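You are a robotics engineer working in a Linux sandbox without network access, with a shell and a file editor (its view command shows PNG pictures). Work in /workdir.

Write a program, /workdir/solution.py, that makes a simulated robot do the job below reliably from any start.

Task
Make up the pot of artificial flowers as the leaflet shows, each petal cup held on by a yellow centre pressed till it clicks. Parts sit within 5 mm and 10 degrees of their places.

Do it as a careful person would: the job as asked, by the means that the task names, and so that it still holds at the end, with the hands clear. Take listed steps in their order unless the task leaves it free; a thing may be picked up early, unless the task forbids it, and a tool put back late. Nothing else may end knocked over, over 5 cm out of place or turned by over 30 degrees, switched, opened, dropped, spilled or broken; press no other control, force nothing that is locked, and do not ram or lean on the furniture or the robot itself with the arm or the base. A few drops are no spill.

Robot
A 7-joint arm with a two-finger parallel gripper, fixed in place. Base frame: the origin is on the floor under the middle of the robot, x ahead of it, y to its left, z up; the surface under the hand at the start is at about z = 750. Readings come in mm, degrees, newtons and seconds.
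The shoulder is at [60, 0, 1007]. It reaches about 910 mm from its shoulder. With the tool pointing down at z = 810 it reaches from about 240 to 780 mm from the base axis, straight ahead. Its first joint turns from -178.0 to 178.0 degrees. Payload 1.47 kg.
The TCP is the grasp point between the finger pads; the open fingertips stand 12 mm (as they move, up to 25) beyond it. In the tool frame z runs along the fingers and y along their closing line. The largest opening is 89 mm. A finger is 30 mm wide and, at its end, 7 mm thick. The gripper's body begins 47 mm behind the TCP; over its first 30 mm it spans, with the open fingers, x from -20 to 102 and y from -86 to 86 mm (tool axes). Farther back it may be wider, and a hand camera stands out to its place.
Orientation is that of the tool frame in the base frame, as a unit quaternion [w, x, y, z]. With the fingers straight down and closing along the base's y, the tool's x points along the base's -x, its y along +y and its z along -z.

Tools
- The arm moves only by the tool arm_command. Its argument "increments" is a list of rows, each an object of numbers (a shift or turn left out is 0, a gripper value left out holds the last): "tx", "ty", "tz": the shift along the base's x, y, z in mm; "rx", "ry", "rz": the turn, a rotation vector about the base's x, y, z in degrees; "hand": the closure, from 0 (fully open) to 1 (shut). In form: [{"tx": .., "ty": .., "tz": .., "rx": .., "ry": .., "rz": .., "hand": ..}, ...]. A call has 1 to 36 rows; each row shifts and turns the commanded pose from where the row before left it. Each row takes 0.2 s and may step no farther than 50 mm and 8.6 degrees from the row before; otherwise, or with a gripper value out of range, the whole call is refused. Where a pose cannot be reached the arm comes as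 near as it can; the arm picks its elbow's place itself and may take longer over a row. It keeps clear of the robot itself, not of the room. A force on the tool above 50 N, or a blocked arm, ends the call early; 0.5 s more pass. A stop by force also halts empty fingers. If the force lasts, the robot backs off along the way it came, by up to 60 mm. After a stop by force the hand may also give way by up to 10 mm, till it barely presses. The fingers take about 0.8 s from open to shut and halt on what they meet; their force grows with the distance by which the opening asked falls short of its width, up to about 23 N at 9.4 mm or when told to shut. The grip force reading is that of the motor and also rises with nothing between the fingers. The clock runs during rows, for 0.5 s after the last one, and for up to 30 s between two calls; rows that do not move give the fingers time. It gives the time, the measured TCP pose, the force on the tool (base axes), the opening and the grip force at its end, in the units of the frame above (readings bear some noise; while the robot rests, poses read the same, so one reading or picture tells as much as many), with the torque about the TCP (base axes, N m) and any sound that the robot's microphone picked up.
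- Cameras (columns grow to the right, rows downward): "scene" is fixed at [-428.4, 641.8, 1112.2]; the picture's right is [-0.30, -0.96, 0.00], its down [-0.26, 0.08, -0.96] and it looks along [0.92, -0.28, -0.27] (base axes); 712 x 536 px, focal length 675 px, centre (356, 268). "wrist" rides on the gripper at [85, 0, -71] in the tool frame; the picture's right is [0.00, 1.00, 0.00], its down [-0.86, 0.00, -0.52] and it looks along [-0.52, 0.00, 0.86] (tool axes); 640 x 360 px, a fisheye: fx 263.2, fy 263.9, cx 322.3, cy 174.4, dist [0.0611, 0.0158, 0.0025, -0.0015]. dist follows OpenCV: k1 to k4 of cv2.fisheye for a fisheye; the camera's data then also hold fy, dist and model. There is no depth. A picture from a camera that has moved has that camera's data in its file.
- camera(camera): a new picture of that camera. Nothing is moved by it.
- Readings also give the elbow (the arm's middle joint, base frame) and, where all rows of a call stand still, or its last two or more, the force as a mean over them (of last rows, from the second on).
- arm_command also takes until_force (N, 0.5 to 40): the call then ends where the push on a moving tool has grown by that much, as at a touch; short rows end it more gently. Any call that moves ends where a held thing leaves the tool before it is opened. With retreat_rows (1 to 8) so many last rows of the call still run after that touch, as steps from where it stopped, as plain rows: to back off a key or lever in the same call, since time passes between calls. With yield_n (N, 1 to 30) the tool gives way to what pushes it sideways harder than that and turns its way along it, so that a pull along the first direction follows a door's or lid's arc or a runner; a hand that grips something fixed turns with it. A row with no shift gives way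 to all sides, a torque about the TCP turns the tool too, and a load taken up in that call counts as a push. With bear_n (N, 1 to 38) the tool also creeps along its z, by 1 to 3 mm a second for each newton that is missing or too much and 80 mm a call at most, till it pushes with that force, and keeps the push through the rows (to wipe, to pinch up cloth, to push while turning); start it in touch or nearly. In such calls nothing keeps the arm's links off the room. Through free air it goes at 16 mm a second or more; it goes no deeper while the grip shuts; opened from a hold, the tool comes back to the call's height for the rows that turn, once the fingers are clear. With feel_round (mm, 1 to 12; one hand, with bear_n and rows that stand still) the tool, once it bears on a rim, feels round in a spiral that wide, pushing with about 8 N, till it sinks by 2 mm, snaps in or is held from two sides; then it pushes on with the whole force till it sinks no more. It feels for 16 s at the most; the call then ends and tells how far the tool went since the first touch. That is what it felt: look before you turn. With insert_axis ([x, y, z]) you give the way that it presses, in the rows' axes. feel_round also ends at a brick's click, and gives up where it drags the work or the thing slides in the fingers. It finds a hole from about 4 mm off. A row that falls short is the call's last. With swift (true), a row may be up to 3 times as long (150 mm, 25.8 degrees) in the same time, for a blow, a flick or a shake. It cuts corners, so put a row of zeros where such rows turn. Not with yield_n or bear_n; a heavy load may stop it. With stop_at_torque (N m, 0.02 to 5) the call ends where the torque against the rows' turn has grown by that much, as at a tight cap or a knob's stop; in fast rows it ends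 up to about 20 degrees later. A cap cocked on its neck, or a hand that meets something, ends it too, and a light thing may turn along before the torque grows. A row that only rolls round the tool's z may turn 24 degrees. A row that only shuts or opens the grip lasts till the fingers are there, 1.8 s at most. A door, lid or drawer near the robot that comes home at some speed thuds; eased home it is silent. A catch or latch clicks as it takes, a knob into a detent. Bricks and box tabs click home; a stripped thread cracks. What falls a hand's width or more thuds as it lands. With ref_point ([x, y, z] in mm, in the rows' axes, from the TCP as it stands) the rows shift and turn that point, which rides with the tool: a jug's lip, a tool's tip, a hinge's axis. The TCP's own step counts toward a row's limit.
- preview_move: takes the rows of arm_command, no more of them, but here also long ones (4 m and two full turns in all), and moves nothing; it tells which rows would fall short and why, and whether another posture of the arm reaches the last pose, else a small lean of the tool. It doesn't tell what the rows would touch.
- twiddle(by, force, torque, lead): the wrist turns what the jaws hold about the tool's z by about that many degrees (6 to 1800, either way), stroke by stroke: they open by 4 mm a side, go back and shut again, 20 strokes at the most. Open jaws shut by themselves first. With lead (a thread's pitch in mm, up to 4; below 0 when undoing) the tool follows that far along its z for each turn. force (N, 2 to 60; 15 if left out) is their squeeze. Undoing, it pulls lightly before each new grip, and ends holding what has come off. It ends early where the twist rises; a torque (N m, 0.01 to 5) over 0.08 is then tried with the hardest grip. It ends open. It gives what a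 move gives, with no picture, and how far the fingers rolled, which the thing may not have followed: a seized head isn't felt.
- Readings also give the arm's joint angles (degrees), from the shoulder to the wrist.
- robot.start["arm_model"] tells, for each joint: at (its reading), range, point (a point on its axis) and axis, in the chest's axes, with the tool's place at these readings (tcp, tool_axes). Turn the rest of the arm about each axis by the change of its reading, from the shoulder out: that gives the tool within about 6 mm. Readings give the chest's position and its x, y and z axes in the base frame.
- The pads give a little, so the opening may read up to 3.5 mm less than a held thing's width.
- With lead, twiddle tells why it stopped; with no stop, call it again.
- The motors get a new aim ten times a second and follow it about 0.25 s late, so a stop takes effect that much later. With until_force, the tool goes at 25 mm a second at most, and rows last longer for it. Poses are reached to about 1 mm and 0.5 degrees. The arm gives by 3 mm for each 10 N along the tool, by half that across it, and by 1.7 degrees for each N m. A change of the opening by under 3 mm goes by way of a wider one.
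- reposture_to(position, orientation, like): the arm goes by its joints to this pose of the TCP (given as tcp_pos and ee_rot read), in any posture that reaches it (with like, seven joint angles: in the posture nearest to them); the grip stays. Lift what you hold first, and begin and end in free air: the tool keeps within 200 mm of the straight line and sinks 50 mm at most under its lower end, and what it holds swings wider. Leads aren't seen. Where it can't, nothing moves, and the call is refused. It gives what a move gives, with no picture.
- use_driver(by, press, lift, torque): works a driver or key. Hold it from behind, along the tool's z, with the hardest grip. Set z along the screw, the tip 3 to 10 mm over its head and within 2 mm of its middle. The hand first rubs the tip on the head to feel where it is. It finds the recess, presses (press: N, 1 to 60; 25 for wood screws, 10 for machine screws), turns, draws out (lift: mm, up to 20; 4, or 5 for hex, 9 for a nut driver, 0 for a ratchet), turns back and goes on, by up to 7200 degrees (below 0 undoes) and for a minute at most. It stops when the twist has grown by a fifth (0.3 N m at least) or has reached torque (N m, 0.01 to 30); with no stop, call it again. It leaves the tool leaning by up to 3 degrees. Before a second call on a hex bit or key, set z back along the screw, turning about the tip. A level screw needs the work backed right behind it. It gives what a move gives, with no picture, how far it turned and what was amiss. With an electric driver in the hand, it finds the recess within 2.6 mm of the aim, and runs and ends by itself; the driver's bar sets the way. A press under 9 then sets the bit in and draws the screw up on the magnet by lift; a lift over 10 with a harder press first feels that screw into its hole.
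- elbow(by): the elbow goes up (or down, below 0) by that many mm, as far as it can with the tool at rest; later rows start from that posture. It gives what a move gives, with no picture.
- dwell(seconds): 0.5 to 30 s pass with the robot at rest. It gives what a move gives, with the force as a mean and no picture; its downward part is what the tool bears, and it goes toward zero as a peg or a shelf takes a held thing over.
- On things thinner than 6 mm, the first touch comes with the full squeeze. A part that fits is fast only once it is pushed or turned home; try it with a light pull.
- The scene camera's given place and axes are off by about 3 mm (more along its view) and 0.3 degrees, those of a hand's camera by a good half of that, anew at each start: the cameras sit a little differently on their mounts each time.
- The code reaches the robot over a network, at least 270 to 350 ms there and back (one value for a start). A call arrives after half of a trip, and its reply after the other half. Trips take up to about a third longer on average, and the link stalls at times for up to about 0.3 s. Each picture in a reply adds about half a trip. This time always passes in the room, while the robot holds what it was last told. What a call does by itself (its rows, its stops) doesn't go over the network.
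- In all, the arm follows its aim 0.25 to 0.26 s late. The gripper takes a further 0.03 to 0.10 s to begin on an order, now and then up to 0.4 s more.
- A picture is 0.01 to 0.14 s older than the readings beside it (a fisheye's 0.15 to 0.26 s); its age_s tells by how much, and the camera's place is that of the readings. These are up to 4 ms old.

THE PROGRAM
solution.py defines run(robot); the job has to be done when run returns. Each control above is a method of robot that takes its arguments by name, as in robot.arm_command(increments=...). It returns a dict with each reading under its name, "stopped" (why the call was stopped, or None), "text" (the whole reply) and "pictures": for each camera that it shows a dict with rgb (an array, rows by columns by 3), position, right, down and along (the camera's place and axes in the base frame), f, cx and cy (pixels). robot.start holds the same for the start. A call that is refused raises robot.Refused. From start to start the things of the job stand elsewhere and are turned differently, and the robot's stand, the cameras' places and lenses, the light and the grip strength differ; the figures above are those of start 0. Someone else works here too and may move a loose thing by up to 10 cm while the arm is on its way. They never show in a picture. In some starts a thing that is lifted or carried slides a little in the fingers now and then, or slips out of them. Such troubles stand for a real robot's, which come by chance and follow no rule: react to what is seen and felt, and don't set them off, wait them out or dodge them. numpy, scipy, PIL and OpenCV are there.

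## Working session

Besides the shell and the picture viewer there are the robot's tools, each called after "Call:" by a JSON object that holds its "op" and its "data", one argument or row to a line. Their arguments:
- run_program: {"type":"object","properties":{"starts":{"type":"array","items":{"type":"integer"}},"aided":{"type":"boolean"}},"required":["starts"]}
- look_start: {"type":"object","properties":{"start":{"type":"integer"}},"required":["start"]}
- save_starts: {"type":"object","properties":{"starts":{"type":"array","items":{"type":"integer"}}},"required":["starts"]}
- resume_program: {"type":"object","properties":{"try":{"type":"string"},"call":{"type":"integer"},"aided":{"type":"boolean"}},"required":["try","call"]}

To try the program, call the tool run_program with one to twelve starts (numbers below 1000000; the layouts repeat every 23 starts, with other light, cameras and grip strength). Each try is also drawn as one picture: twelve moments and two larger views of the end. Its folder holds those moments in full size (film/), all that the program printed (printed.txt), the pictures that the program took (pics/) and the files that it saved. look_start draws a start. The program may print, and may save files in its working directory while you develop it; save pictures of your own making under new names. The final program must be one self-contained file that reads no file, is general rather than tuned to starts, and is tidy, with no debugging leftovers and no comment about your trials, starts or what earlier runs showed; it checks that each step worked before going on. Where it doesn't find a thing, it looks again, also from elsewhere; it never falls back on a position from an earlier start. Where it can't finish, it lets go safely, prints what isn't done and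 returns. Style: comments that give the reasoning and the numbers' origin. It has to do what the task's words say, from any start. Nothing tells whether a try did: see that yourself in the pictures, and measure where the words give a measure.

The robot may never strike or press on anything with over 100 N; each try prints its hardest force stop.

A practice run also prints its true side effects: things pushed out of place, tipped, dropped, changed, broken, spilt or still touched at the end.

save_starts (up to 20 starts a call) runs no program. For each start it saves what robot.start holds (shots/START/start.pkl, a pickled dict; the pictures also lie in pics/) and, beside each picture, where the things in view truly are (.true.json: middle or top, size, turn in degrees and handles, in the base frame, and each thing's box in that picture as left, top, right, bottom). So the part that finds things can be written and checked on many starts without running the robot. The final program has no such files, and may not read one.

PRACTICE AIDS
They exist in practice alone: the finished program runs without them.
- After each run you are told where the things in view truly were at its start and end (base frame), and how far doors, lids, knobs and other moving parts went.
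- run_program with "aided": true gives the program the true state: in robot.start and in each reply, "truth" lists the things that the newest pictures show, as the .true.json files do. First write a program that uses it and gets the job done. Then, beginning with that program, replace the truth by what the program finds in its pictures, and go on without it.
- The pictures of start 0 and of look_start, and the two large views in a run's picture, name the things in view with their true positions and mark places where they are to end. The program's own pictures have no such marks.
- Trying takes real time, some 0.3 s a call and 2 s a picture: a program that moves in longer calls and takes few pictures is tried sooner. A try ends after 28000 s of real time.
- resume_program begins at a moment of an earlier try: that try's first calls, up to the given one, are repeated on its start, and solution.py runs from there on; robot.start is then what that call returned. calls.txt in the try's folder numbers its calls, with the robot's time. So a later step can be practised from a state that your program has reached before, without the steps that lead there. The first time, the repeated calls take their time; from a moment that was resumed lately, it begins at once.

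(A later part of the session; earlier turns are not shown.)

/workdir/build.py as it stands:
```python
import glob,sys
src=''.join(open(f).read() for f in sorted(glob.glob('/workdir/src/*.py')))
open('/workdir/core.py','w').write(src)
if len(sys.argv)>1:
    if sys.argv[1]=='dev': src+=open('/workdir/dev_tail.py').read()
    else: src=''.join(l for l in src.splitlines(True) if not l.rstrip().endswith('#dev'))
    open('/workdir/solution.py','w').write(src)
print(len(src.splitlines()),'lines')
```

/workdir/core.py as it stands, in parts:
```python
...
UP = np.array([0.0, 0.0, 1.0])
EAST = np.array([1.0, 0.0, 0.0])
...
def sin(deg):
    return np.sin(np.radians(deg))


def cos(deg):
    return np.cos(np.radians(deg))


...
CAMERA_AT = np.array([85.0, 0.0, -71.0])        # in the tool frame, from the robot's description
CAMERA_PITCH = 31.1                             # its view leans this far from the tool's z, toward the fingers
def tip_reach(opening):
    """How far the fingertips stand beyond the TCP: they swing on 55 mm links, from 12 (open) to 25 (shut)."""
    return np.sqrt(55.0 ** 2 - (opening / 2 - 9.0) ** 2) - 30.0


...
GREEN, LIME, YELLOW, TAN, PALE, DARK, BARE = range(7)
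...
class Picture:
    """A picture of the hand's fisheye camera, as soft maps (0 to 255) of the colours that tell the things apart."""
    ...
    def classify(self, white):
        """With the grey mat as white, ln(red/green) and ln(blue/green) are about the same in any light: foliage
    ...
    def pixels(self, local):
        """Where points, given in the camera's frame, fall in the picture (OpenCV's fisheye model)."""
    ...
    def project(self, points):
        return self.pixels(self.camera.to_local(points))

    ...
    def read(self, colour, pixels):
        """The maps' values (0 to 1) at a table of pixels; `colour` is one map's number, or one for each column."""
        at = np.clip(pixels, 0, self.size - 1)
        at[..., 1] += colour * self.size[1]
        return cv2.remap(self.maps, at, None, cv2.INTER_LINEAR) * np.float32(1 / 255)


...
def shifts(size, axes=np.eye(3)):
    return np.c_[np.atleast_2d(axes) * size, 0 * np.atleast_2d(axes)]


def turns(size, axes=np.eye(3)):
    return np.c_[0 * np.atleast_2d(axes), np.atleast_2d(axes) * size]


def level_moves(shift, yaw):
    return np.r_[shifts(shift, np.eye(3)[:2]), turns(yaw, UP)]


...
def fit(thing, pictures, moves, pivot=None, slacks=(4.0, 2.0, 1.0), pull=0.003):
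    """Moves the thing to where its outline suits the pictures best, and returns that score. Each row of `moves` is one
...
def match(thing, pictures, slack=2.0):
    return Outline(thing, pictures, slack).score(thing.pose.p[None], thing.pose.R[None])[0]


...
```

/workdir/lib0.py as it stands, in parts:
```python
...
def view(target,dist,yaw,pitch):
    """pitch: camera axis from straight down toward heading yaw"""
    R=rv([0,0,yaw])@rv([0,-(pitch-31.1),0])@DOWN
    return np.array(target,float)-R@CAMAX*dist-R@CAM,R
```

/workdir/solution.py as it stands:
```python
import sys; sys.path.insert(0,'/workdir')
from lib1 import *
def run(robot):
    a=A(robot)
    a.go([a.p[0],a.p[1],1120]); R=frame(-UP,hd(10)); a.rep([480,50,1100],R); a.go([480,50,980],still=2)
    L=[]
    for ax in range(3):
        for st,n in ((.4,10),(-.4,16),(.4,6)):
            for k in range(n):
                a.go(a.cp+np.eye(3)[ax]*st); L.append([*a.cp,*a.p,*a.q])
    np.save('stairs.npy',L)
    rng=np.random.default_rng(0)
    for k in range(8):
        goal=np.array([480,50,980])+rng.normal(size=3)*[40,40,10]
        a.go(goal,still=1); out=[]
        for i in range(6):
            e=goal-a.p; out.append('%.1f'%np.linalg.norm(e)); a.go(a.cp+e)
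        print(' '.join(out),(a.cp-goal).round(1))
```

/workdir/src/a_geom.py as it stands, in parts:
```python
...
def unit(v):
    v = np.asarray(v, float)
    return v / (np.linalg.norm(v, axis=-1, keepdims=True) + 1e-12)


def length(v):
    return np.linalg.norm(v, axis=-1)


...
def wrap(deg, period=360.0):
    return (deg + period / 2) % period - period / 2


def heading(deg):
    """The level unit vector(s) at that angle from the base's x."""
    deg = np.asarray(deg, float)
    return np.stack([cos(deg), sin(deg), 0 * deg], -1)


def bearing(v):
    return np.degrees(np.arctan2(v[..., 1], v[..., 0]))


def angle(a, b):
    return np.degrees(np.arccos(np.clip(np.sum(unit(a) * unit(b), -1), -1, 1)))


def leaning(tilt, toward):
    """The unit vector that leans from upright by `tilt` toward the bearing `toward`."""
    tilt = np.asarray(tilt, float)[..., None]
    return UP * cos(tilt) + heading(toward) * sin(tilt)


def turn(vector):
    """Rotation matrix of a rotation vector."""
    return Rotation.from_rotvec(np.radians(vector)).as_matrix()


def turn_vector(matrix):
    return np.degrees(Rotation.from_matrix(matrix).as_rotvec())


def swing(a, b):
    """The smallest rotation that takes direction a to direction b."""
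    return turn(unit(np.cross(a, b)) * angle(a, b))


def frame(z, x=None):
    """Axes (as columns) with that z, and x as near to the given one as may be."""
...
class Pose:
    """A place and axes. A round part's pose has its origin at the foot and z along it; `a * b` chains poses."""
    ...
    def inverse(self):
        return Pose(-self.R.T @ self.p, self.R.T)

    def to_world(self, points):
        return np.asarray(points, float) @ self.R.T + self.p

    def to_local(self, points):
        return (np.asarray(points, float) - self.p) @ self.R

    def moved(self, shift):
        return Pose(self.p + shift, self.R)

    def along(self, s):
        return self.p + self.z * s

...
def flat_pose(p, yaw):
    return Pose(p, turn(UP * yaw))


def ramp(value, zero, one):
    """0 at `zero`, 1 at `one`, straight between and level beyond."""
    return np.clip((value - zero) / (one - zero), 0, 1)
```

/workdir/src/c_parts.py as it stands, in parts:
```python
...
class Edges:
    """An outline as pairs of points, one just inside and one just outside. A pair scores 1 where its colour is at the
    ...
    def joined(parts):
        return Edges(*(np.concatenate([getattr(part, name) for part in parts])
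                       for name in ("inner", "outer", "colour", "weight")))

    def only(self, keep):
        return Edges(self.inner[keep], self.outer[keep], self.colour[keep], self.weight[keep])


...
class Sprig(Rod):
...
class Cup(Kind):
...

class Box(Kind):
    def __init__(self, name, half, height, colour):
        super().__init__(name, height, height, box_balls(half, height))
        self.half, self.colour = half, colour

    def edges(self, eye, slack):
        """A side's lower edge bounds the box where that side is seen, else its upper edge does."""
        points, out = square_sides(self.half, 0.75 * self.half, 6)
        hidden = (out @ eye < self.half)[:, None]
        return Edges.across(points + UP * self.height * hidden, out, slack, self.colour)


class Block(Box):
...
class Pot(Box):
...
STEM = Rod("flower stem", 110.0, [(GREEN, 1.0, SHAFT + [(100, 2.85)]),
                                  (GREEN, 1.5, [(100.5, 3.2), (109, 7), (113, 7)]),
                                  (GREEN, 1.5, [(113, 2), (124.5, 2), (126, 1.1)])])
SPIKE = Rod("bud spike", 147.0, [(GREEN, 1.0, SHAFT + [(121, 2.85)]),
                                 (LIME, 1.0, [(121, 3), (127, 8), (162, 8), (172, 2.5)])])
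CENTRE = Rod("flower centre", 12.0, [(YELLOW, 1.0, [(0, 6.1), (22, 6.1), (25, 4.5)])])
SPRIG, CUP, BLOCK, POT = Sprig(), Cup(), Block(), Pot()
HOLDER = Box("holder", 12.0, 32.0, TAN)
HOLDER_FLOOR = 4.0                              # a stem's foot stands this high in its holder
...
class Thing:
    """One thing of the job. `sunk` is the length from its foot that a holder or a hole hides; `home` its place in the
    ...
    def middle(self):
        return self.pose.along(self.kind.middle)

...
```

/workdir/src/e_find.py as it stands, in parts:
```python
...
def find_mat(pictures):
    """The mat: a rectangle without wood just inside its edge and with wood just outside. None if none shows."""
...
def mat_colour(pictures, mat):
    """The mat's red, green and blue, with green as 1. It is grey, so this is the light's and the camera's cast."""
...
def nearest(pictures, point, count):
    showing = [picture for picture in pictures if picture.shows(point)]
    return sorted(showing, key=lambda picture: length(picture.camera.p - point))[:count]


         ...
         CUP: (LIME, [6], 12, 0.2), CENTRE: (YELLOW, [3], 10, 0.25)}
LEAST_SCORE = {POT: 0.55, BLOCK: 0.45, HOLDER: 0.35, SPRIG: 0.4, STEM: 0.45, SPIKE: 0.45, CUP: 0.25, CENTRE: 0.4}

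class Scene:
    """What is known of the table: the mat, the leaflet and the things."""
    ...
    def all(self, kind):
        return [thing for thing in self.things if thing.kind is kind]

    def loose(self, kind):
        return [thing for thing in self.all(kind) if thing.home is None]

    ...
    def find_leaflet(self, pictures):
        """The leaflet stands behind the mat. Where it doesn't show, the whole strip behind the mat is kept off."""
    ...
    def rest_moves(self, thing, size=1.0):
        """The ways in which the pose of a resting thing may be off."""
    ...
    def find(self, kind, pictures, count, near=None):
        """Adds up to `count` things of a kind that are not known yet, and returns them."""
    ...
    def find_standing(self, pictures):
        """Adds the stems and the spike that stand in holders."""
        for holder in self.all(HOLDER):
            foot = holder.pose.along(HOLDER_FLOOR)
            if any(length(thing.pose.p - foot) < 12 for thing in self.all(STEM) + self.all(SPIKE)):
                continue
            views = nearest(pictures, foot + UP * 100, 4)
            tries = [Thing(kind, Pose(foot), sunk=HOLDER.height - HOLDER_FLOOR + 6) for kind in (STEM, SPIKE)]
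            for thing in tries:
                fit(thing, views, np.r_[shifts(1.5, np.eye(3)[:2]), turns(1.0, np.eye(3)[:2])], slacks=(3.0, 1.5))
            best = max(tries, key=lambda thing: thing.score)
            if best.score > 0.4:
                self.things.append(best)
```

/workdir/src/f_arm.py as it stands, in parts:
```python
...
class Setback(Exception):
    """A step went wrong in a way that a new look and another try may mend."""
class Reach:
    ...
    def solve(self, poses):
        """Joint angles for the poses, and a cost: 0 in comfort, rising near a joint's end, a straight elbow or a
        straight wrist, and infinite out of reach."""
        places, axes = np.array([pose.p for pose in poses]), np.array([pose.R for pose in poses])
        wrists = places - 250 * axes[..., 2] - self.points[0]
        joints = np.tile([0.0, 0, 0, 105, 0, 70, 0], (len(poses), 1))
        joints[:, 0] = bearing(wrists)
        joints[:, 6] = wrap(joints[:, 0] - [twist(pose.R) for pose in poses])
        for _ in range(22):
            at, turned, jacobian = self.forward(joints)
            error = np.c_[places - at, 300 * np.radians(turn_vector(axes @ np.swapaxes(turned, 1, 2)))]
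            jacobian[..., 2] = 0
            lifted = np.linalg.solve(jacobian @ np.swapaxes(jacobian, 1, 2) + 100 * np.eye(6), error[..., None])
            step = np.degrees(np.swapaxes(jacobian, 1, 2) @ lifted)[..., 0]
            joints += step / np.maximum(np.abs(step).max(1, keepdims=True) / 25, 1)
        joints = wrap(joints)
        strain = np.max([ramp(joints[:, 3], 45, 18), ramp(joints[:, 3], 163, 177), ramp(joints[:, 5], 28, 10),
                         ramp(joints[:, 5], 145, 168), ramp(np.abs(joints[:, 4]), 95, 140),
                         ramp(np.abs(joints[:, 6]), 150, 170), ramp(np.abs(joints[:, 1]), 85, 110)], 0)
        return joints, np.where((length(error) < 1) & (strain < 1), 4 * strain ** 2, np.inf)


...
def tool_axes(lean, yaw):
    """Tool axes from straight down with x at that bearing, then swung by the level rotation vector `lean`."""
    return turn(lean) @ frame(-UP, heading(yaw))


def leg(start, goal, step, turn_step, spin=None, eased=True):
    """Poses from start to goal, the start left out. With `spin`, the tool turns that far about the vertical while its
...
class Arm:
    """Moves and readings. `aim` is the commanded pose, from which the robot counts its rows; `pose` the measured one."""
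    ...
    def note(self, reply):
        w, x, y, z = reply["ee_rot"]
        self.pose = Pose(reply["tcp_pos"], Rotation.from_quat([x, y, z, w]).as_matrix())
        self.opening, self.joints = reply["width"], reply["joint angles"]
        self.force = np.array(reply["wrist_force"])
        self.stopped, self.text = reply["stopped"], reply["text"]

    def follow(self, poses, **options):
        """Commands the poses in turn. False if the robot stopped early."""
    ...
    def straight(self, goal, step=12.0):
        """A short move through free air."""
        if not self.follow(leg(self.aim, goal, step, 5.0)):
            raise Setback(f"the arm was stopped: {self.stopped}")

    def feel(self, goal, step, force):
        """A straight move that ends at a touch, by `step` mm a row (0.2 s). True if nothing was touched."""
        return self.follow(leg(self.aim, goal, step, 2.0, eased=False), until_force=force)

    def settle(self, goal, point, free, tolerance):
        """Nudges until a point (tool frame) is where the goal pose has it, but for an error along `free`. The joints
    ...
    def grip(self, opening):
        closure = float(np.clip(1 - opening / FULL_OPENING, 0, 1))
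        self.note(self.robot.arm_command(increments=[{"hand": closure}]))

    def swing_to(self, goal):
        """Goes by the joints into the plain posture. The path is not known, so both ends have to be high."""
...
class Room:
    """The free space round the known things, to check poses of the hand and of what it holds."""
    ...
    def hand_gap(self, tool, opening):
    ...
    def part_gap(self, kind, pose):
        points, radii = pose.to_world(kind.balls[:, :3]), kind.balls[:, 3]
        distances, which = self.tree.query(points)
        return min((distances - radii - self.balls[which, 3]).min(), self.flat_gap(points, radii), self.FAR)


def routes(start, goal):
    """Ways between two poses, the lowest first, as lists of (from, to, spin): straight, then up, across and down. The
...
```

```bash
cd /workdir && python - <<'EOF'
s=open('src/f_arm.py').read()
s=s.replace("ramp(joints[:, 3], 163, 177)","ramp(joints[:, 3], 168, 180.5)")
open('src/f_arm.py','w').write(s)
s=open('src/c_parts.py').read()
s=s.replace('''class Box(Kind):''','''class Flower(Kind):
    """A stem with a cup on it: the cup's floor and wall, the pin above the floor, and the shaft well below."""
    round = True

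    def __init__(self):
        super().__init__("flower", STEM.height, CUP_SEAT + Cup.FLOOR, STEM.balls)

    def edges(self, eye, slack):
        cup, stem = CUP.edges(eye - UP * CUP_SEAT, slack), STEM.edges(eye, slack)
        cup = cup.only(cup.colour != DARK)
        pin = stem.only(stem.inner[:, 2] > self.middle + 1)
        sight = unit(eye - stem.inner)
        beside_cup = length((stem.inner + sight * (self.height - stem.inner[:, 2:]) / sight[:, 2:])[:, :2]) > 30
        return Edges.joined([Edges(cup.inner + UP * CUP_SEAT, cup.outer + UP * CUP_SEAT, cup.colour, cup.weight),
                             Edges(pin.inner, pin.outer, DARK, pin.weight), stem.only(beside_cup)])


class Box(Kind):''')
s=s.replace("SPRIG, CUP, BLOCK, POT = Sprig(), Cup(), Block(), Pot()\n","""CUP_SEAT = 111.0                                # height of a cup's underside on its stem
CENTRE_SEAT = CUP_SEAT + Cup.FLOOR
SPRIG, CUP, FLOWER, BLOCK, POT = Sprig(), Cup(), Flower(), Block(), Pot()
""")
open('src/c_parts.py','w').write(s)
s=open('src/e_find.py').read()
s=s.replace("CUP: 0.25, CENTRE: 0.4}","CUP: 0.35, CENTRE: 0.5}")
s=s.replace("""            if best.score > 0.4:""","""            if best.score > 0.3:""")
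open('src/e_find.py','w').write(s)
EOF
cat > src/g_worker.py <<'EOF'


# ---------------------------------------------------------------------------------------------------------- handling

class Hold:
    """A way to hold a part. The pads pinch it `height` above its foot, where it is `width` wide; that point lies
    `across` from the pads' middle line and `depth` from their tips. The foot points `slant` degrees off the fingers'
    direction, toward the camera. The fingers come and go `play` wider than the part."""

    def __init__(self, height, width, slant=0.0, across=0.0, depth=8.0, play=14.0, cost=0.0):
        self.width, self.play, self.cost = width, play, cost
        self.pinch = np.array([across, 0, tip_reach(width) - depth])
        foot = np.array([sin(slant), 0, cos(slant)])
        self.pose = Pose(self.pinch + foot * height, frame(-foot, np.array([cos(slant), 0, -sin(slant)])))
        self.name = (height, slant, across, depth, play)  #dev


def slanted_holds(height, width, slants, acrosses, depth):
    """Holds for a lying part. The first slant, offset and play are the best liked."""
    return [Hold(height, width, slant, across, depth, play, 0.3 * i + 0.4 * j + 0.8 * k)
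            for i, slant in enumerate(slants) for j, across in enumerate(acrosses) for k, play in enumerate((14, 8))]


# Each part is held near its top, so that the fingers stay above what is in the pot already, and with its foot in the
# camera's view. A centre is pinched by its last 8 mm alone: deeper, the fingers would catch in the cup.
STANDING_HOLDS = {
    BLOCK: [Hold(28, 58, 0, across, 6, play, abs(across) / 10 + (play < 10)) for across in (0, 10, -10) for play in (14, 8)],
    STEM: [Hold(110, 14, depth=12)],
    SPIKE: [Hold(155, 15, depth=9)],
    SPRIG: [Hold(95, 12, slant, 7, 7) for slant in (30, 45)],
    CUP: [Hold(17, 48, slant, 0, 10, play, abs(slant) / 10 + (play < 10))
          for slant in (0, 10, -10, 20, -20) for play in (15, 9)],
    CENTRE: [Hold(20, 12.3, slant, 0, 3, play, abs(slant) / 3 + (play < 10))
             for slant in (0, 6, -6) for play in (14, 8)]}
LYING_HOLDS = {
    SPRIG: slanted_holds(95, 12, (45, 55, 35, 65), (7, 0), 7),
    STEM: slanted_holds(110, 14, (50, 60, 40), (-13,), 4),
    SPIKE: slanted_holds(150, 15, (50, 60, 40), (-12,), 4),
    CENTRE: slanted_holds(21, 12.3, (-90,), (-12.5,), 4.2),
    CUP: []}
# Holds that serve only to carry a part out of a tight spot.
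SHIFTING_HOLDS = {
    SPRIG: [hold for height, width in ((95, 12), (38, 6), (28, 6))
            for hold in slanted_holds(height, width, (77, 90, 65), (0, 9, -9), 4)],
    STEM: slanted_holds(110, 14, (88,), (0, 10, -10), 4) + slanted_holds(80, 6, (88,), (0,), 3),
    SPIKE: slanted_holds(140, 15, (88,), (0, 10, -10), 4),
    CENTRE: slanted_holds(12, 12.3, (90,), (0, 10, -10), 4.2)}


def tightness(gap, ample):
    """The cost of a gap: nothing if it is ample, and infinite under 1 mm."""
    return np.inf if gap < 1 else 5 * ramp(gap, ample, 1) ** 2


def tools_round(kind, pose, held, step=15.0):
    """The tool's poses with a part at `pose`, rolled round the part's axis; `held` is the part in the tool frame."""
    if kind.round:
        pose = Pose(pose.p, frame(pose.z, UP if abs(pose.z[2]) < 0.995 else EAST))
    tools = [pose * Pose(0 * UP, turn(UP * roll)) * held.inverse()
             for roll in np.arange(0, 360, step if kind.round else kind.symmetry)]
    return [tool for tool in tools if tool.z[2] < 0.35]


class Worker:
    """Looks at things, picks them up and puts them down, clear of all else."""

    def __init__(self, robot):
        self.robot, self.arm = robot, Arm(robot)
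        self.white = np.array([1.0, 1.0, 0.92])         # indoor light, until the mat has been seen
        self.mount = Pose(0 * UP)                       # the camera's true pose in the frame of its given one
        self.camera_at = self.arm.pose.to_local(robot.start["pictures"]["wrist"]["position"])
        self.scene = None
        self.held = self.hold = self.in_hand = None     # the thing, how it was taken, its pose in the tool frame
        self.failed_grasps = []

    # ---- moving

    def gap(self, room, tool):
        gap = room.hand_gap(tool, self.arm.opening)
        return min(gap, room.part_gap(self.held.kind, tool * self.in_hand)) if self.held else gap

    def cheapest(self, options, penalty):
        """The best of (cost, tool pose, ...) options, with reach and `penalty(option)` added: (cost, option)."""
        best = (np.inf, None)
        if options:
            costs = np.array([option[0] for option in options]) + self.arm.reach.solve([o[1] for o in options])[1]
            for number in np.argsort(costs):
                if costs[number] >= best[0]:
                    break
                best = min(best, (costs[number] + penalty(options[number]), options[number]), key=lambda b: b[0])
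        return best

    def detour(self, tool):
        """A small cost for leaning the tool and for turning it far from how it stands."""
        return angle(tool.z, -UP) / 70 + length(turn_vector(tool.R @ self.arm.aim.R.T)) / 250

    def clear_route(self, start, goal):
        """The first route that is in reach and 14 mm clear, or near its ends as clear as they are."""
        room = Room(self.scene, [self.held])
        ends = [(end.p, min(self.gap(room, end) - 2, 14)) for end in (start, goal)]
        for route in routes(start, goal):
            poses = [pose for a, b, spin in route for pose in leg(a, b, 12, 5, spin, eased=False)]
            needs = [min([14] + [gap for at, gap in ends if length(pose.p - at) < 130]) for pose in poses]
            if all(self.gap(room, pose) >= need for pose, need in zip(poses, needs)):
                joints, costs = self.arm.reach.solve(poses)
                started = np.isfinite(costs).argmax()
                if np.isfinite(costs[started:]).all() and started < 8 and \
                        np.abs(np.diff(joints[started:], axis=0)).max(initial=0) < 25:
                    return route
        return None

    def travel(self, goal):
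        """Goes to a pose by a clear route; where the arm falls short, once more from its plain posture."""
        for _ in range(2):
            route = self.clear_route(self.arm.aim, goal)
            if route:
                poses = [pose for a, b, spin in route if spin is not None or length(b.p - a.p) > 1
                         for pose in leg(a, b, 45, 8.3, spin)]
                if not self.arm.follow(poses + [goal]):
                    raise Setback(f"the arm was stopped: {self.arm.stopped}")
                if length(self.arm.pose.p - goal.p) > 2.5:
                    self.arm.aim = self.arm.pose
                    if length(self.arm.pose.p - goal.p) < 15:
                        self.arm.straight(goal)
                if length(self.arm.pose.p - goal.p) < 4 and length(turn_vector(self.arm.pose.R @ goal.R.T)) < 2:
                    return
            log("travel: reposture", bool(route), goal.p, self.arm.pose.p, self.arm.joints)  #dev
            self.stand_over(bearing(goal.p))
        raise Setback("there is no clear way there")

    def stand_over(self, toward):
        """Rises above all that is on the table (the leaflet ends at z = 1020) and takes the plain posture, looking down
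        on the table at that bearing."""
        arm = self.arm
        arm.aim = arm.pose
        height = 1110 + (self.held.kind.height if self.held else 0) / 2
        if arm.pose.p[2] < height:
            arm.straight(arm.aim.moved(UP * min(height - arm.pose.p[2], 100)), 40)
            level = arm.pose.p[:2] * np.clip(length(arm.pose.p[:2]), 380, 620) / length(arm.pose.p[:2])
            arm.straight(Pose([*level, height], arm.aim.R), 40)
        arm.swing_to(Pose(heading(toward) * 510 + UP * height, tool_axes(heading(toward - 90) * 24, toward)))

    # ---- looking

    def picture(self):
        """A picture with the arm at rest: it is a quarter of a second older than its pose."""
        for _ in range(3):
            data = self.robot.camera(camera="wrist")["pictures"]["wrist"]
            if length(data["position"] - self.arm.pose.to_world(self.camera_at)) < 0.4:
                break
            self.arm.note(self.robot.dwell(seconds=0.5))
        return Picture(data, self.arm.pose, self.arm.opening, self.white, self.mount)

    def look(self, target, distance, slant, sides, yaw=None):
        """A picture of a point from about that distance and slant, from one of the bearings `sides`. The point shows
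        above the fingers; with a part in them, above that too."""
        pitch = CAMERA_PITCH - (22 if self.held else 8)
        options = []
        for farther, steeper, aside in [(0, 0, 0), (0, 0, 25), (0, 0, -25), (0, 12, 0), (50, 0, 0), (60, 15, 40),
                                        (60, 15, -40), (130, slant, 0)]:
            for side in sides:
                out = leaning(max(slant - steeper, 0), side + aside)
                for facing in np.arange(0, 360, 30.0):
                    axes = frame(-out, heading(facing)) @ turn([0, pitch, 0])
                    tool = Pose(target + out * (distance + farther) - axes @ CAMERA_AT, axes)
                    cost = farther / 40 + steeper / 12 + abs(aside) / 35 + self.detour(tool)
                    options.append((cost + (0 if yaw is None else abs(wrap(facing - yaw)) / 20), tool))
        room = Room(self.scene, [self.held])
        _, best = self.cheapest(options, lambda option: tightness(self.gap(room, option[1]) - 9, 10))
        if best is None:
            raise Setback("no clear place to look from")
        self.travel(best[1])
        return self.picture()

    def survey(self, shift=0.0):
        """Eight pictures from 330 mm over the mat, in two rows; they overlap so that several show each place."""
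        mat, pictures = self.scene.mat.pose, []
        spots = [(-125, y) for y in (300, 100, -100, -300)] + [(125, y) for y in (-300, -100, 100, 300)]
        if mat.to_local(self.arm.pose.p)[1] < 0:
            spots = [(x, -y) for x, y in spots]
        for x, y in spots:
            options = []
            for lean in (24, 16, 8, 32):
                for inward in (0, 0.15, 0.3, 0.5):
                    axes = tool_axes(heading(mat.yaw - 90) * lean, mat.yaw)
                    at = mat.to_world([(x - shift / 2) * (1 - inward), (y + shift) * (1 - inward), 330 - shift / 2])
                    options.append((abs(lean - 24) / 16 + inward * 5, Pose(at - axes @ CAMERA_AT, axes)))
            room = Room(self.scene, [self.held])
            _, best = self.cheapest(options, lambda option: tightness(self.gap(room, option[1]) - 9, 10))
            if best:
                self.travel(best[1])
                pictures.append(self.picture())
        return pictures

    def inspect(self, thing):
        """A close picture of a loose thing. A lying one is seen from its side, a cup from above its opening."""
        lying = thing.tilt > 45 and thing.kind is not CUP
        sides = bearing(thing.pose.z) + np.array([90, -90]) if lying else np.arange(0, 360, 60.0)
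        if thing.kind is CUP and thing.tilt > 15:
            sides = [bearing(thing.pose.z)]
        slant = {CUP: min(thing.tilt, 30) + 8, BLOCK: 15, POT: 5}.get(thing.kind, 30)
        distance = 125 + thing.kind.height * 0.5
        return self.look(thing.pose.along(thing.kind.height * 0.6), distance, slant, sides)

    def refit(self, thing, pictures, size=0.7):
        """Fits a loose thing anew. False, with its pose as it was, if the newest picture does not bear it out."""
        before = thing.pose
        moves = self.scene.rest_moves(thing, size)
        if thing.sunk:
            moves = np.r_[shifts(1.5, np.eye(3)[:2]), turns(0.7, np.eye(3)[:2]), shifts(0.7, UP)]
        if len(pictures) == 1:
            moves[:, 2] *= 0.3
        fit(thing, pictures, moves)
        seen = match(thing, pictures[-1:])
        log("refit", thing, "moved", thing.pose.p - before.p, "scores", [match(thing, [p]) for p in pictures])  #dev
        if seen < 0.75 * LEAST_SCORE[thing.kind]:
            thing.pose = before
            return False
        return True

    # ---- grasping

    def placing(self, kind, in_hand, hold, seats, without=()):
        """The best tool pose that puts a part so held on one of the seats: (cost, (cost, tool, seat))."""
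        room = Room(self.scene, [self.held, *without])
        options = [(angle(tool.z, -UP) / 50 + cost + self.facing_cost(kind, tool, seat), tool, seat)
                   for cost, seat in seats for tool in tools_round(kind, seat, in_hand)]

        def penalty(option):
            _, tool, seat = option
            gaps = [room.hand_gap(tool.moved(seat.z * up), hold.width + 8) for up in (0, 25, 55)]
            return tightness(min(gaps), 10) + self.arm.reach.solve([tool.moved(seat.z * 55)])[1][0]
        return self.cheapest(options, penalty)

    @staticmethod
    def facing_cost(kind, tool, seat):
        """From over the pot's middle, the camera sees a leaning stem's head against the plain mat."""
        return angle(tool.R[:, 0], -seat.z * [1, 1, 0]) / 70 if kind in (CUP, CENTRE) else 0.0

    def picking(self, thing, holds, seats=None):
        """The best grasp of a thing that also suits the seats: (cost, (cost, tool, hold))."""
        room = Room(self.scene, [thing])
        options, afterward = [], {}
        for hold in holds:
            for tool in tools_round(thing.kind, thing.pose, hold.pose, 10.0):
                tried = sum(length(tool.p - old.p) < 8 and length(turn_vector(tool.R @ old.R.T)) < 25
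                            for old in self.failed_grasps)
                if tool.z[2] < -0.4:
                    options.append((hold.cost + self.detour(tool) + abs(tool.R[2, 1]) * 3 + 3 * tried, tool, hold))

        def penalty(option):
            _, tool, hold = option
            gap = room.hand_gap(tool, hold.width)
            for back in (0, 15, 30, 50):
                if gap >= 1:
                    gap = min(gap, room.hand_gap(tool.moved(-tool.z * back), hold.width + hold.play))
            if gap < 1:
                return np.inf
            if seats and hold not in afterward:
                afterward[hold] = self.placing(thing.kind, hold.pose, hold, seats, [thing])[0]
            return tightness(gap, 8) + afterward.get(hold, 0) + self.arm.reach.solve([tool.moved(-tool.z * 50)])[1][0]
        return self.cheapest(options, penalty)

    @staticmethod
    def aligned(kind, tool, in_hand, pose):
        """The tool pose nearest to `tool` that has the part at `pose`, but for a turn that changes nothing."""
        now = tool * in_hand
        turned = swing(now.z, pose.z)
        if not kind.round:
            turned = turn(pose.z * wrap(pose.yaw - bearing(turned @ now.R[:, 0]), kind.symmetry)) @ turned
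        return Pose(pose.p - turned @ tool.R @ in_hand.p, turned @ tool.R)

    def grasp(self, thing, tool, hold, pictures):
        """Takes a thing and lifts it clear. A last picture from 45 mm off shows whether it is still there."""
        arm = self.arm
        arm.grip(hold.width + hold.play)
        self.travel(tool.moved(-tool.z * 45))
        if not self.refit(thing, pictures + [self.picture()], 0.5):
            self.scene.things.remove(thing)
            raise Setback(f"the {thing.kind.name} is no longer where it was")
        tool = self.aligned(thing.kind, tool, hold.pose, thing.pose)
        self.failed_grasps.append(tool)
        near = tool.moved(-tool.z * 4)
        if not arm.feel(tool.moved(-tool.z * 38), 4, 3) or not arm.feel(near, 3, 3):
            raise Setback(f"a finger met something on its way to the {thing.kind.name}")
        arm.settle(near, hold.pinch, tool.z, 0.9)
        if not arm.feel(tool, 1, 3) and length(arm.pose.p - tool.p) > 2:
            raise Setback(f"a finger met something beside the {thing.kind.name}")
        arm.grip(0)
        log("grasp", hold.name, "width", arm.opening, "force", arm.force, "err", arm.pose.p - tool.p)  #dev
        if abs(arm.opening - hold.width) > 4:
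            arm.grip(hold.width + hold.play)
            raise Setback(f"the fingers missed the {thing.kind.name}")
        self.failed_grasps.pop()
        self.held, self.hold, arm.holding = thing, hold, True
        # Shutting centres the part between the pads.
        seen = arm.pose.inverse() * thing.pose
        pinched = seen.along((hold.pinch - seen.p) @ seen.z)
        self.in_hand = seen.moved([0, -pinched[1], 0])
        out, rise = (thing.pose.z, thing.sunk + 12) if thing.sunk else (UP, 20)
        if not arm.feel(arm.aim.moved(out * rise), 4, 8):
            raise Setback(f"the {thing.kind.name} is caught")
        thing.sunk = 0.0

    def measure_held(self, picture):
        """Fits the held part in a picture. The camera lies in the plane between the pads, so of a slide in that plane
        it sees only part; the rest is taken to be as small as may be."""
        tool, thing = picture.tool, self.held
        x, y, z = tool.R.T
        sideways = np.cross(y, (tool * self.in_hand).z)
        tries = []
        for size in (1.0, 4.0):
            moves = np.r_[shifts(0.8 * size, [x, z]), turns(1.5 * size, y), shifts(0.4, y), turns(1.2, sideways)]
            if not thing.kind.round:
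                moves = np.r_[moves, turns(1.5, z)]
            tries.append(Thing(thing.kind, tool * self.in_hand))
            fit(tries[-1], [picture], moves, tool.to_world(self.hold.pinch), (2 + 2 * size, 2.0, 1.0))
        best = tries[1] if tries[1].score > tries[0].score + 0.08 else tries[0]
        now = tool.inverse() * best.pose
        log("held", best, "foot", now.p - self.in_hand.p, "turn", angle(now.z, self.in_hand.z), [t.score for t in tries])  #dev
        if best.score < 0.2:
            return False
        self.in_hand = now
        return True

    def release(self, play):
        """Opens by `play`, and draws the fingers off along the part and back."""
        arm, thing = self.arm, self.held
        thing.pose = arm.pose * self.in_hand
        self.held, arm.holding = None, False
        arm.grip(arm.opening + play)
        away = unit(thing.pose.z * (thing.tilt < 45) - arm.aim.z)
        arm.follow(leg(arm.aim, arm.aim.moved(away * 40), 6, 5))
EOF
cat > src/h_job.py <<'EOF'


# ---------------------------------------------------------------------------------------------------------- the job

COUNTS = {POT: 1, BLOCK: 1, HOLDER: 9, SPRIG: 4, STEM: 4, SPIKE: 1, CUP: 4, CENTRE: 4}
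# The leaflet's steps: each kind, and the block's holes that its parts go into or stand over.
STEPS = [(BLOCK, Block.MIDDLE), (SPRIG, Block.CORNERS), (STEM, Block.SIDES), (CUP, Block.SIDES),
         (CENTRE, Block.SIDES), (SPIKE, Block.MIDDLE)]
NEEDS = {CUP: STEM, CENTRE: CUP}
# For each kind: its way from the first touch to its seat, the push that tells a stop, and how far the fingers open.
FITS = {BLOCK: (16.0, 7.0, 8.0), SPRIG: (29.0, 4.0, 10.0), STEM: (28.0, 4.0, 12.0), SPIKE: (28.0, 4.0, 12.0),
        CUP: (15.0, 2.5, 10.0), CENTRE: (9.0, 3.0, 4.5)}


class Job(Worker):
    """Makes up the pot. A place is a pair (kind, hole)."""

    def part_at(self, kind, hole):
        return next((thing for thing in self.scene.all(kind) if thing.home == hole), None)

    # ---- getting to know the table

    def find_table(self):
        pictures = []
        for toward in (25, -15, 65, -55, 105):
            self.stand_over(toward)
            pictures.append(self.picture())
            mat = find_mat(pictures)
            if mat:
                break
        else:
            raise Setback("the mat with the parts is not to be seen")
        self.white = mat_colour(pictures, mat)
        self.scene = scene = Scene(mat)
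        for picture in pictures:
            picture.classify(self.white)
        scene.find_leaflet(pictures)
        pictures += self.survey()
        fit(mat, pictures, level_moves(3, 0.7))
        scene.find_leaflet(pictures)
        self.take_stock(pictures)
        self.calibrate(pictures)
        for thing in scene.things:
            self.refit(thing, nearest(pictures, thing.middle, 4)[::-1])
        self.take_stock(pictures)

    def take_stock(self, pictures, near=None):
        """Looks in the pictures for every thing that is missing from what is known."""
        scene = self.scene
        for kind, count in COUNTS.items():
            if kind is STEM:
                scene.find_standing(pictures)
            if len(scene.all(kind)) < count:
                scene.find(kind, pictures, count - len(scene.all(kind)), near)
        log("stock", *scene.things)  #dev

    def calibrate(self, survey):
        """Finds how the camera sits on its mount: seen with the hand turned and leaned in different ways, the block's
        holes have to come out at the same places."""
        block = self.some(BLOCK)
        away = bearing(block.middle)
        pictures = nearest(survey, block.middle, 2)
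        for slant, side, yaw in ((15, 0, 0), (20, 90, 90), (35, 0, 0), (20, -90, -90), (25, 90, -60)):
            pictures.append(self.look(block.middle, 150, slant, [away + side], away + yaw))
        mouths = np.array([BLOCK.hole(key).p for key in Block.CORNERS + Block.SIDES])
        seen = []
        for picture in pictures:
            alone = Thing(BLOCK, block.pose)
            if fit(alone, [picture], np.r_[shifts(3), turns(1.5)], slacks=(4.0, 2.0, 1.2, 1.0), pull=0.001) > 0.6:
                seen.append((picture, picture.project(alone.pose.to_world(mouths))))

        def errors(guess):
            mount = Pose(guess[:3], turn(guess[3:6]))
            points = flat_pose(block.pose.p + guess[6:9], block.pose.yaw + guess[9]).to_world(mouths)
            off = [picture.pixels((picture.given * mount).to_local(points)) - pixels for picture, pixels in seen]
            # Pixels are good to about 0.3; the mount to 2 mm and 0.2 degrees, by the robot's description.
            return np.r_[np.ravel(off) / 0.3, guess[:3] / 2, guess[3:6] / 0.2]
        result = least_squares(errors, np.full(10, 0.01), diff_step=None, jac="3-point", loss="soft_l1")
        log("calibrate", len(seen), result.x, "rms", np.sqrt(np.mean(result.fun ** 2)), block)  #dev
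        self.mount = Pose(result.x[:3], turn(result.x[3:6]))
        for picture in survey:
            picture.camera = picture.given * self.mount

    def some(self, kind):
        """A loose thing of the kind; looked for anew, from other places each time, if none is known."""
        for shift in (0, 50, -50, None):
            if self.scene.loose(kind):
                return self.scene.loose(kind)[0]
            if shift is not None:
                self.take_stock(self.survey(shift))
        raise Setback(f"no {kind.name} is to be found")

    # ---- the places

    def seat(self, kind, hole):
        """The pose of a part that is home in a place."""
        if kind is BLOCK:
            return self.scene.all(POT)[0].pose * Pose(UP * Pot.POCKET_FLOOR)
        if kind in NEEDS:
            return self.part_at(STEM, hole).pose * Pose(UP * (CUP_SEAT if kind is CUP else CENTRE_SEAT))
        return self.scene.all(BLOCK)[0].pose * BLOCK.hole(hole) * Pose(-UP * FITS[kind][0])

    def track_pot(self, pictures):
        """Fits the pot, or the block once it is in, and moves all that is in the pot along with it."""
        block, pot = self.part_at(BLOCK, (0, 0)), self.scene.all(POT)[0]
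        lead = block or pot
        before = lead.pose
        score = fit(lead, pictures, level_moves(1.2, 1.2))
        log("track", lead, lead.pose.p - before.p, wrap(lead.pose.yaw - before.yaw))  #dev
        if score < 0.15:
            lead.pose = before
            return False
        change = lead.pose * before.inverse()
        for thing in self.scene.things:
            if thing is not lead and (thing is pot or thing.home is not None):
                thing.pose = change * thing.pose
        return True

    def track_stem(self, hole, pictures):
        """Fits a stem, which leans loosely in its hole, and moves its cup along with it."""
        stem, cup = self.part_at(STEM, hole), self.part_at(CUP, hole)
        seen = Thing(FLOWER if cup else STEM, stem.pose, sunk=stem.sunk)
        moves = np.r_[turns(1.5, stem.pose.R.T[:2]), shifts(0.4, stem.pose.R.T)]
        score = fit(seen, pictures, moves, stem.pose.along(stem.sunk / 2))
        log("stem", seen, "tip moved", seen.pose.along(126) - stem.pose.along(126), [match(seen, [p]) for p in pictures])  #dev
        if score < 0.2:
            return False
        stem.pose = seen.pose
        if cup:
            cup.pose = self.seat(CUP, hole)
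        return True

    # ---- one part

    def holds_for(self, thing):
        return STANDING_HOLDS[thing.kind] if thing.tilt < 45 else LYING_HOLDS[thing.kind]

    def carriers(self, kind, holes):
        """What the fingers may brush at those places: the pot round the block, the cup round a centre."""
        if kind is BLOCK:
            return self.scene.all(POT)
        return [self.part_at(below, hole) for hole in holes for below in (STEM, CUP) if kind in NEEDS]

    def fetch(self, kind, hole):
        """Picks up the loose part of that kind that is easiest to take to the place."""
        self.some(kind)
        seats = [(0.0, self.seat(kind, hole))]
        self.brushed = self.carriers(kind, [hole])
        plans = [(self.picking(thing, self.holds_for(thing), seats)[0] - thing.middle[2] / 10, thing)
                 for thing in self.scene.loose(kind)]
        thing = min(plans, key=lambda plan: plan[0])[1]
        picture = self.inspect(thing)
        if not self.refit(thing, [picture]):
            self.scene.things.remove(thing)
            raise Setback(f"the {kind.name} is no longer where it was")
        cost, grasp = self.picking(thing, self.holds_for(thing), seats)
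        log("fetch", thing, "cost", cost, [round(c + t.middle[2] / 10, 1) for c, t in plans])  #dev
        if grasp is None:
            raise Setback(f"the {kind.name} cannot be grasped where it is")
        self.grasp(thing, grasp[1], grasp[2], [picture])

    def push(self, kind, tool, seat):
        """Sets the held part over its place and pushes it in by feel. Returns how far short of its seat it ended."""
        arm = self.arm
        way, force, _ = FITS[kind]
        over = tool.moved(seat.z * (way + 3))
        if arm.feel(over, 3, force):
            arm.settle(over, self.in_hand.p, seat.z, 0.4)
            arm.feel(tool.moved(-seat.z * 3), 0.6 if kind in NEEDS else 1.0, force)
        foot = seat.to_local(arm.pose.to_world(self.in_hand.p))
        log("push", kind.name, "foot", foot, "force", arm.force, arm.stopped, [l for l in arm.text.split("\n") if "heard" in l])  #dev
        return foot[2]

    def insert(self, kind, hole):
        arm = self.arm
        way, _, play = FITS[kind]
        if not self.measure_held(self.picture()):
            raise Setback(f"the {kind.name} does not show in the fingers")
        seat = self.seat(kind, hole)
        _, best = self.placing(kind, self.in_hand, self.hold, [(0.0, seat)])
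        if best is None:
            raise Setback(f"the {kind.name} cannot be put in as it is held")
        tool, pictures = best[1], []
        if kind is BLOCK:
            pictures = [self.look(self.scene.all(POT)[0].middle, 200, 5, [bearing(tool.R[:, 0])])]
        elif kind in NEEDS:
            pictures = [self.look(seat.p, 150, 25, bearing(tool.R[:, 0]) + np.array([80, -80]))]
        for attempt in range(4):
            self.travel(tool.moved(seat.z * (way + (30 if kind in NEEDS else 20))))
            picture = self.picture()
            self.track_pot(pictures + [picture])
            if kind in NEEDS and not self.track_stem(hole, pictures + [picture]):
                raise Setback("the stem is not where it was")
            self.measure_held(picture)
            seat = self.seat(kind, hole)
            tool = self.aligned(kind, tool, self.in_hand, seat)
            short = self.push(kind, tool, seat)
            if "snap" in arm.text if kind is CENTRE else short < 3:
                thing = self.held
                self.release(play)
                thing.home, thing.pose = hole, seat
                thing.sunk = way if kind in (SPRIG, STEM, SPIKE) else 0.0
                return
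            arm.feel(arm.aim.moved(seat.z * (way + 12 - short)), 3, 10)
        raise Setback(f"the {kind.name} does not go in")

    def check(self, kind, hole):
        picture = self.picture()
        thing = self.part_at(kind, hole)
        self.track_pot([picture])
        if kind in (SPRIG, STEM, SPIKE):
            before = thing.pose
            fit(thing, [picture], np.r_[turns(3, thing.pose.R.T[:2]), shifts(0.5, thing.pose.z)], thing.pose.along(14))
            log("check", thing, angle(before.z, thing.pose.z))  #dev

    def make_up(self):
        self.find_table()
        for kind, holes in STEPS:
            for hole in holes:
                for attempt in range(3):
                    log("==", kind.name, hole)  #dev
                    try:
                        self.fetch(kind, hole)
                        self.insert(kind, hole)
                        self.check(kind, hole)
                        break
                    except Setback as why:
                        print(f"{kind.name}: {why}")
                        if self.held:
                            return
                        self.arm.straight(self.arm.aim.moved(-self.arm.aim.z * 45))
                else:
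                    return
        self.stand_over(bearing(self.scene.mat.pose.p))


def run(robot):
    Job(robot).make_up()
EOF
python - <<'EOF'
s=open('/workdir/src/g_worker.py').read()
s=s.replace("room = Room(self.scene, [self.held, *without])","room = Room(self.scene, [self.held, *without, *self.brushed])")
s=s.replace("        self.failed_grasps = []\n","        self.failed_grasps, self.brushed = [], []\n")
open('/workdir/src/g_worker.py','w').write(s)
EOF
cat > dev_tail.py <<'EOF'


# ---- dev only
import pickle,time,traceback,os
_L=open('log.txt','w'); _N=[0]; _META=[]; _J=[None]
def _f(x):
    if isinstance(x,Thing): return '<%s %s t%.1f b%.0f s%.2f>'%(x.kind.name.split()[-1],_f(x.pose.along(x.kind.height/2)),x.tilt,bearing(x.pose.z) if x.kind.round else x.pose.yaw,x.score)
    if isinstance(x,(float,np.floating)): return '%.2f'%x
    if isinstance(x,np.ndarray): return '['+' '.join('%.1f'%v if x.size<4 else '%.2f'%v for v in x.ravel())+']'
    if isinstance(x,(list,tuple)): return '('+' '.join(map(_f,x))+')'
    return str(x)
def log(*a): _L.write('c%d p%d '%(_N[0],len(_META)-1)+' '.join(map(_f,a))+'\n'); _L.flush()
_print=print
def print(*a): log('PRINT',*a); _print(*a)
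class _R:
    def __init__(s,r): s.r=r; s.start=r.start; s.Refused=r.Refused; s.truth=None
    def __getattr__(s,n):
        def f(**k):
            o=getattr(s.r,n)(**k); _N[0]+=1
            if n=='camera': s.truth=o.get('truth'); s.last=o['pictures'][k['camera']]
            ex=[l for l in o['text'].split('\n') if l and not l.startswith(('clock','tcp_pos','ee_rot','wrist_force','moment','width','grasp_force','joint','elbow','chest','mean force'))] if n!='camera' else []
            if ex and not ('until_force' in k and len(ex)==1 and o['stopped'] and 'left' not in ex[0]): log('   >>',ex)
            return o
        return f
_pic=Worker.picture
def _picture(s):
    p=_pic(s); d={k:v for k,v in s.robot.last.items() if k!='rgb'}
    d.update(tcp=p.tool.p,R=p.tool.R,w=s.arm.opening,white=s.white,mount=(s.mount.p,s.mount.R),truth=s.robot.truth,png=cv2.imencode('.png',p.rgb)[1],
        things=[(t.kind.name,)+((lambda q:(q.p,q.R))(p.tool*s.in_hand if t is s.held else t.pose))+(t.sunk,t.home) for t in (s.scene.things if s.scene else [])])
    _META.append(1)
    with open('shots.pkl','ab') as f: pickle.dump(d,f)
    return p
Worker.picture=_picture
_run=run
def run(robot):
    t0=time.time()
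    try: _run(_R(robot))
    except Exception: log(traceback.format_exc()); raise
    finally: log('END cpu %.0f real %.0f'%(time.process_time(),time.time()-t0))
EOF
python build.py dev
```

```text
1628 lines
```

Call:
{"op": "run_program", "data": {
  "starts": [7],
  "aided": true
}}

```text
start 7: the program ran to its end; ended at 384 s after 260 calls; force stops 0; side effects: none; picture: runs/020_start7/film.png
truly, at the start (base frame, mm): square pot middle [508.0, 107.0, 791.0], turned -90.0 degrees; stem block middle [336.0, 138.0, 775.0], turned 46.0 degrees; flower stem middle [584.0, 227.0, 825.0], turned -90.0 degrees; petal cup middle [478.0, 1.0, 770.0], turned -2.0 degrees; flower stem middle [584.0, 282.0, 825.0], turned -90.0 degrees; petal cup middle [475.0, -83.0, 770.0], turned 158.0 degrees; flower stem middle [584.0, 337.0, 825.0], turned -90.0 degrees; petal cup middle [396.0, 30.0, 770.0], turned -108.0 degrees; flower stem middle [584.0, 392.0, 825.0], turned -90.0 degrees; petal cup middle [337.0, -120.0, 770.0], turned -47.0 degrees; leaf sprig middle [666.0, -36.0, 768.0], turned 102.0 degrees; leaf sprig middle [520.0, 445.0, 768.0], turned 148.0 degrees; leaf sprig middle [447.0, 307.0, 773.0], turned -8.0 degrees; leaf sprig middle [369.0, 279.0, 776.0], turned -165.0 degrees; bud spike middle [568.0, -53.0, 848.0], turned -90.0 degrees; flower centre middle [593.0, -142.0, 770.0], turned 75.0 degrees
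truly, at the end (base frame, mm): square pot middle [508.0, 107.0, 791.0], turned -90.0 degrees; stem block middle [508.0, 107.0, 819.0], turned 0.0 degrees; flower stem middle [584.0, 227.0, 825.0], turned -90.0 degrees; petal cup middle [478.0, 1.0, 770.0], turned -2.0 degrees; flower stem middle [584.0, 282.0, 825.0], turned -90.0 degrees; petal cup middle [475.0, -83.0, 770.0], turned 158.0 degrees; flower stem middle [584.0, 337.0, 825.0], turned -90.0 degrees; petal cup middle [396.0, 30.0, 770.0], turned -108.0 degrees; flower stem middle [584.0, 392.0, 825.0], turned -90.0 degrees; petal cup middle [337.0, -120.0, 770.0], turned -47.0 degrees; leaf sprig middle [666.0, -36.0, 768.0], turned 102.0 degrees; leaf sprig middle [520.0, 445.0, 768.0], turned 148.0 degrees; leaf sprig middle [497.0, 191.0, 773.0], turned 85.0 degrees; leaf sprig middle [369.0, 279.0, 776.0], turned -165.0 degrees; bud spike middle [568.0, -53.0, 848.0], turned -90.0 degrees; flower centre middle [593.0, -142.0, 770.0], turned 75.0 degrees
leaf sprig: the leaf sprig cannot be grasped where it is
leaf sprig: the leaf sprig cannot be grasped where it is
leaf sprig: the leaf sprig cannot be grasped where it is
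```

```bash
cd /workdir && cut -c1-260 runs/020_start7/log.txt | grep -v refit | head -70
```

```text
c65 p8 stock <pot [507.1 108.8 791.9] t0.0 b-0 s0.98> <block [334.9 139.2 774.9] t0.0 b46 s0.94> <holder [483.6 233.8 774.7] t0.0 b2 s0.98> <holder [383.6 323.9 774.8] t0.0 b88 s0.95> <holder [567.5 -51.2 774.4] t0.0 b90 s0.91> <holder [383.7 234.6 774.7] t0.0
c100 p13 calibrate 7 [-0.10 -1.38 -1.07 -0.29 0.16 0.08 -0.19 -1.08 0.89 -0.08] rms 0.95 <block [334.9 139.2 774.9] t0.0 b46 s0.94>
c100 p13 stock <pot [506.9 108.1 792.2] t0.0 b-0 s0.97> <block [334.6 138.2 775.5] t0.0 b46 s0.94> <holder [483.4 233.0 775.3] t0.0 b2 s0.98> <holder [383.2 323.0 775.5] t0.0 b87 s0.94> <holder [567.6 -52.6 775.1] t0.0 b90 s0.91> <holder [383.3 233.6 775.0] t0
c100 p13 == stem block (0 0)
c107 p14 fetch <block [334.8 138.1 775.6] t0.0 b46 s0.94> cost 0.08 (0.20)
c119 p15 grasp (28 0 0 6 14) width 57.90 force [-0.2 1.3 0.4] err [-1.3 0.5 1.4]
c126 p16 held <block [335.3 137.3 795.1] t0.9 b46 s0.92> foot [0.6 0.1 -0.3] turn 1.01 (0.92 0.92)
c140 p18 track <pot [507.6 107.6 792.2] t0.0 b0 s0.74> [0.7 -0.5 0.0] 0.49
c140 p18 held <block [504.9 109.4 856.9] t1.3 b-0 s0.83> foot [-0.6 0.6 0.1] turn 1.22 (0.83 0.83)
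c149 p18 push stem block foot [0.6 0.6 -0.2] force [-1.3 0.1 3.9] None ()
c157 p19 track <block [507.4 107.7 820.2] t0.0 b0 s0.76> [-0.2 0.1 0.0] 0.17
c157 p19 == leaf sprig (1 1)
c164 p20 fetch <sprig [445.8 306.5 773.3] t72.8 b93 s0.96> cost 1.07 (0.80 inf inf inf)
c177 p21 grasp (95 45 7 7 14) width 11.70 force [0.3 0.0 0.1] err [-0.2 -0.3 0.1]
c184 p22 held <sprig [446.4 305.9 791.0] t73.2 b95 s0.89> foot [-0.8 -0.4 3.1] turn 1.52 (0.89 0.88)
c191 p23 track <block [506.5 107.1 820.2] t0.0 b-0 s0.60> [-0.9 -0.6 0.0] -0.38
c191 p23 held <sprig [552.9 155.6 898.8] t27.5 b44 s0.75> foot [-3.9 0.9 2.7] turn 2.51 (0.75 0.75)
c197 p23 push leaf sprig foot [-1.4 -0.5 21.4] force [0.3 -0.8 0.9] stopped in row 15: the force on the tool changed by as much as was asked; the commanded pose now lies on the row's line, as far along as the tool got ()
c200 p24 track <block [505.5 106.3 820.2] t0.0 b0 s0.61> [-1.0 -0.8 0.0] 0.23
c200 p24 held <sprig [553.7 154.6 899.2] t27.7 b45 s0.74> foot [-3.6 -0.3 2.6] turn 2.23 (0.74 0.76)
c204 p24 push leaf sprig foot [-0.3 0.3 18.8] force [0.2 0.5 -0.1] stopped in row 17: the force on the tool changed by as much as was asked; the commanded pose now lies on the row's line, as far along as the tool got ()
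c212 p25 track <block [505.5 106.1 820.2] t0.0 b-0 s0.56> [-0.0 -0.1 0.0] -0.08
c212 p25 held <sprig [552.2 154.8 899.9] t26.5 b45 s0.76> foot [-5.4 0.1 3.4] turn 3.41 (0.76 0.75)
c216 p25 push leaf sprig foot [-0.4 -0.4 7.9] force [0.5 0.6 -0.6] stopped in row 27: the force on the tool changed by as much as was asked; the commanded pose now lies on the row's line, as far along as the tool got ()
c224 p26 track <block [505.8 106.0 820.2] t0.0 b-2 s0.58> [0.3 -0.2 0.0] -1.84
c224 p26 held <sprig [553.5 154.6 898.2] t26.0 b44 s0.67> foot [-5.9 0.5 4.2] turn 4.10 (0.67 0.70)
c227 p26 push leaf sprig foot [-1.1 1.1 -2.6] force [0.0 0.6 2.0] None ()
c235 p27 track <block [505.8 106.6 820.2] t0.0 b-1 s0.69> [0.0 0.6 0.0] 0.98
c235 p27 check <sprig [535.1 131.9 858.1] t27.9 b37 s0.04> 3.99
c235 p27 == leaf sprig (-1 1)
c243 p28 fetch <sprig [367.7 279.4 776.8] t70.7 b-42 s0.98> cost inf (inf inf inf)
c243 p28 PRINT leaf sprig: the leaf sprig cannot be grasped where it is
c244 p28 == leaf sprig (-1 1)
c251 p29 fetch <sprig [367.6 279.4 777.0] t70.5 b-41 s0.98> cost inf (inf inf inf)
c251 p29 PRINT leaf sprig: the leaf sprig cannot be grasped where it is
c252 p29 == leaf sprig (-1 1)
c259 p30 fetch <sprig [367.8 279.6 777.4] t70.0 b-41 s0.98> cost inf (inf inf inf)
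c259 p30 PRINT leaf sprig: the leaf sprig cannot be grasped where it is
c260 p30 END cpu 12 real 606
```

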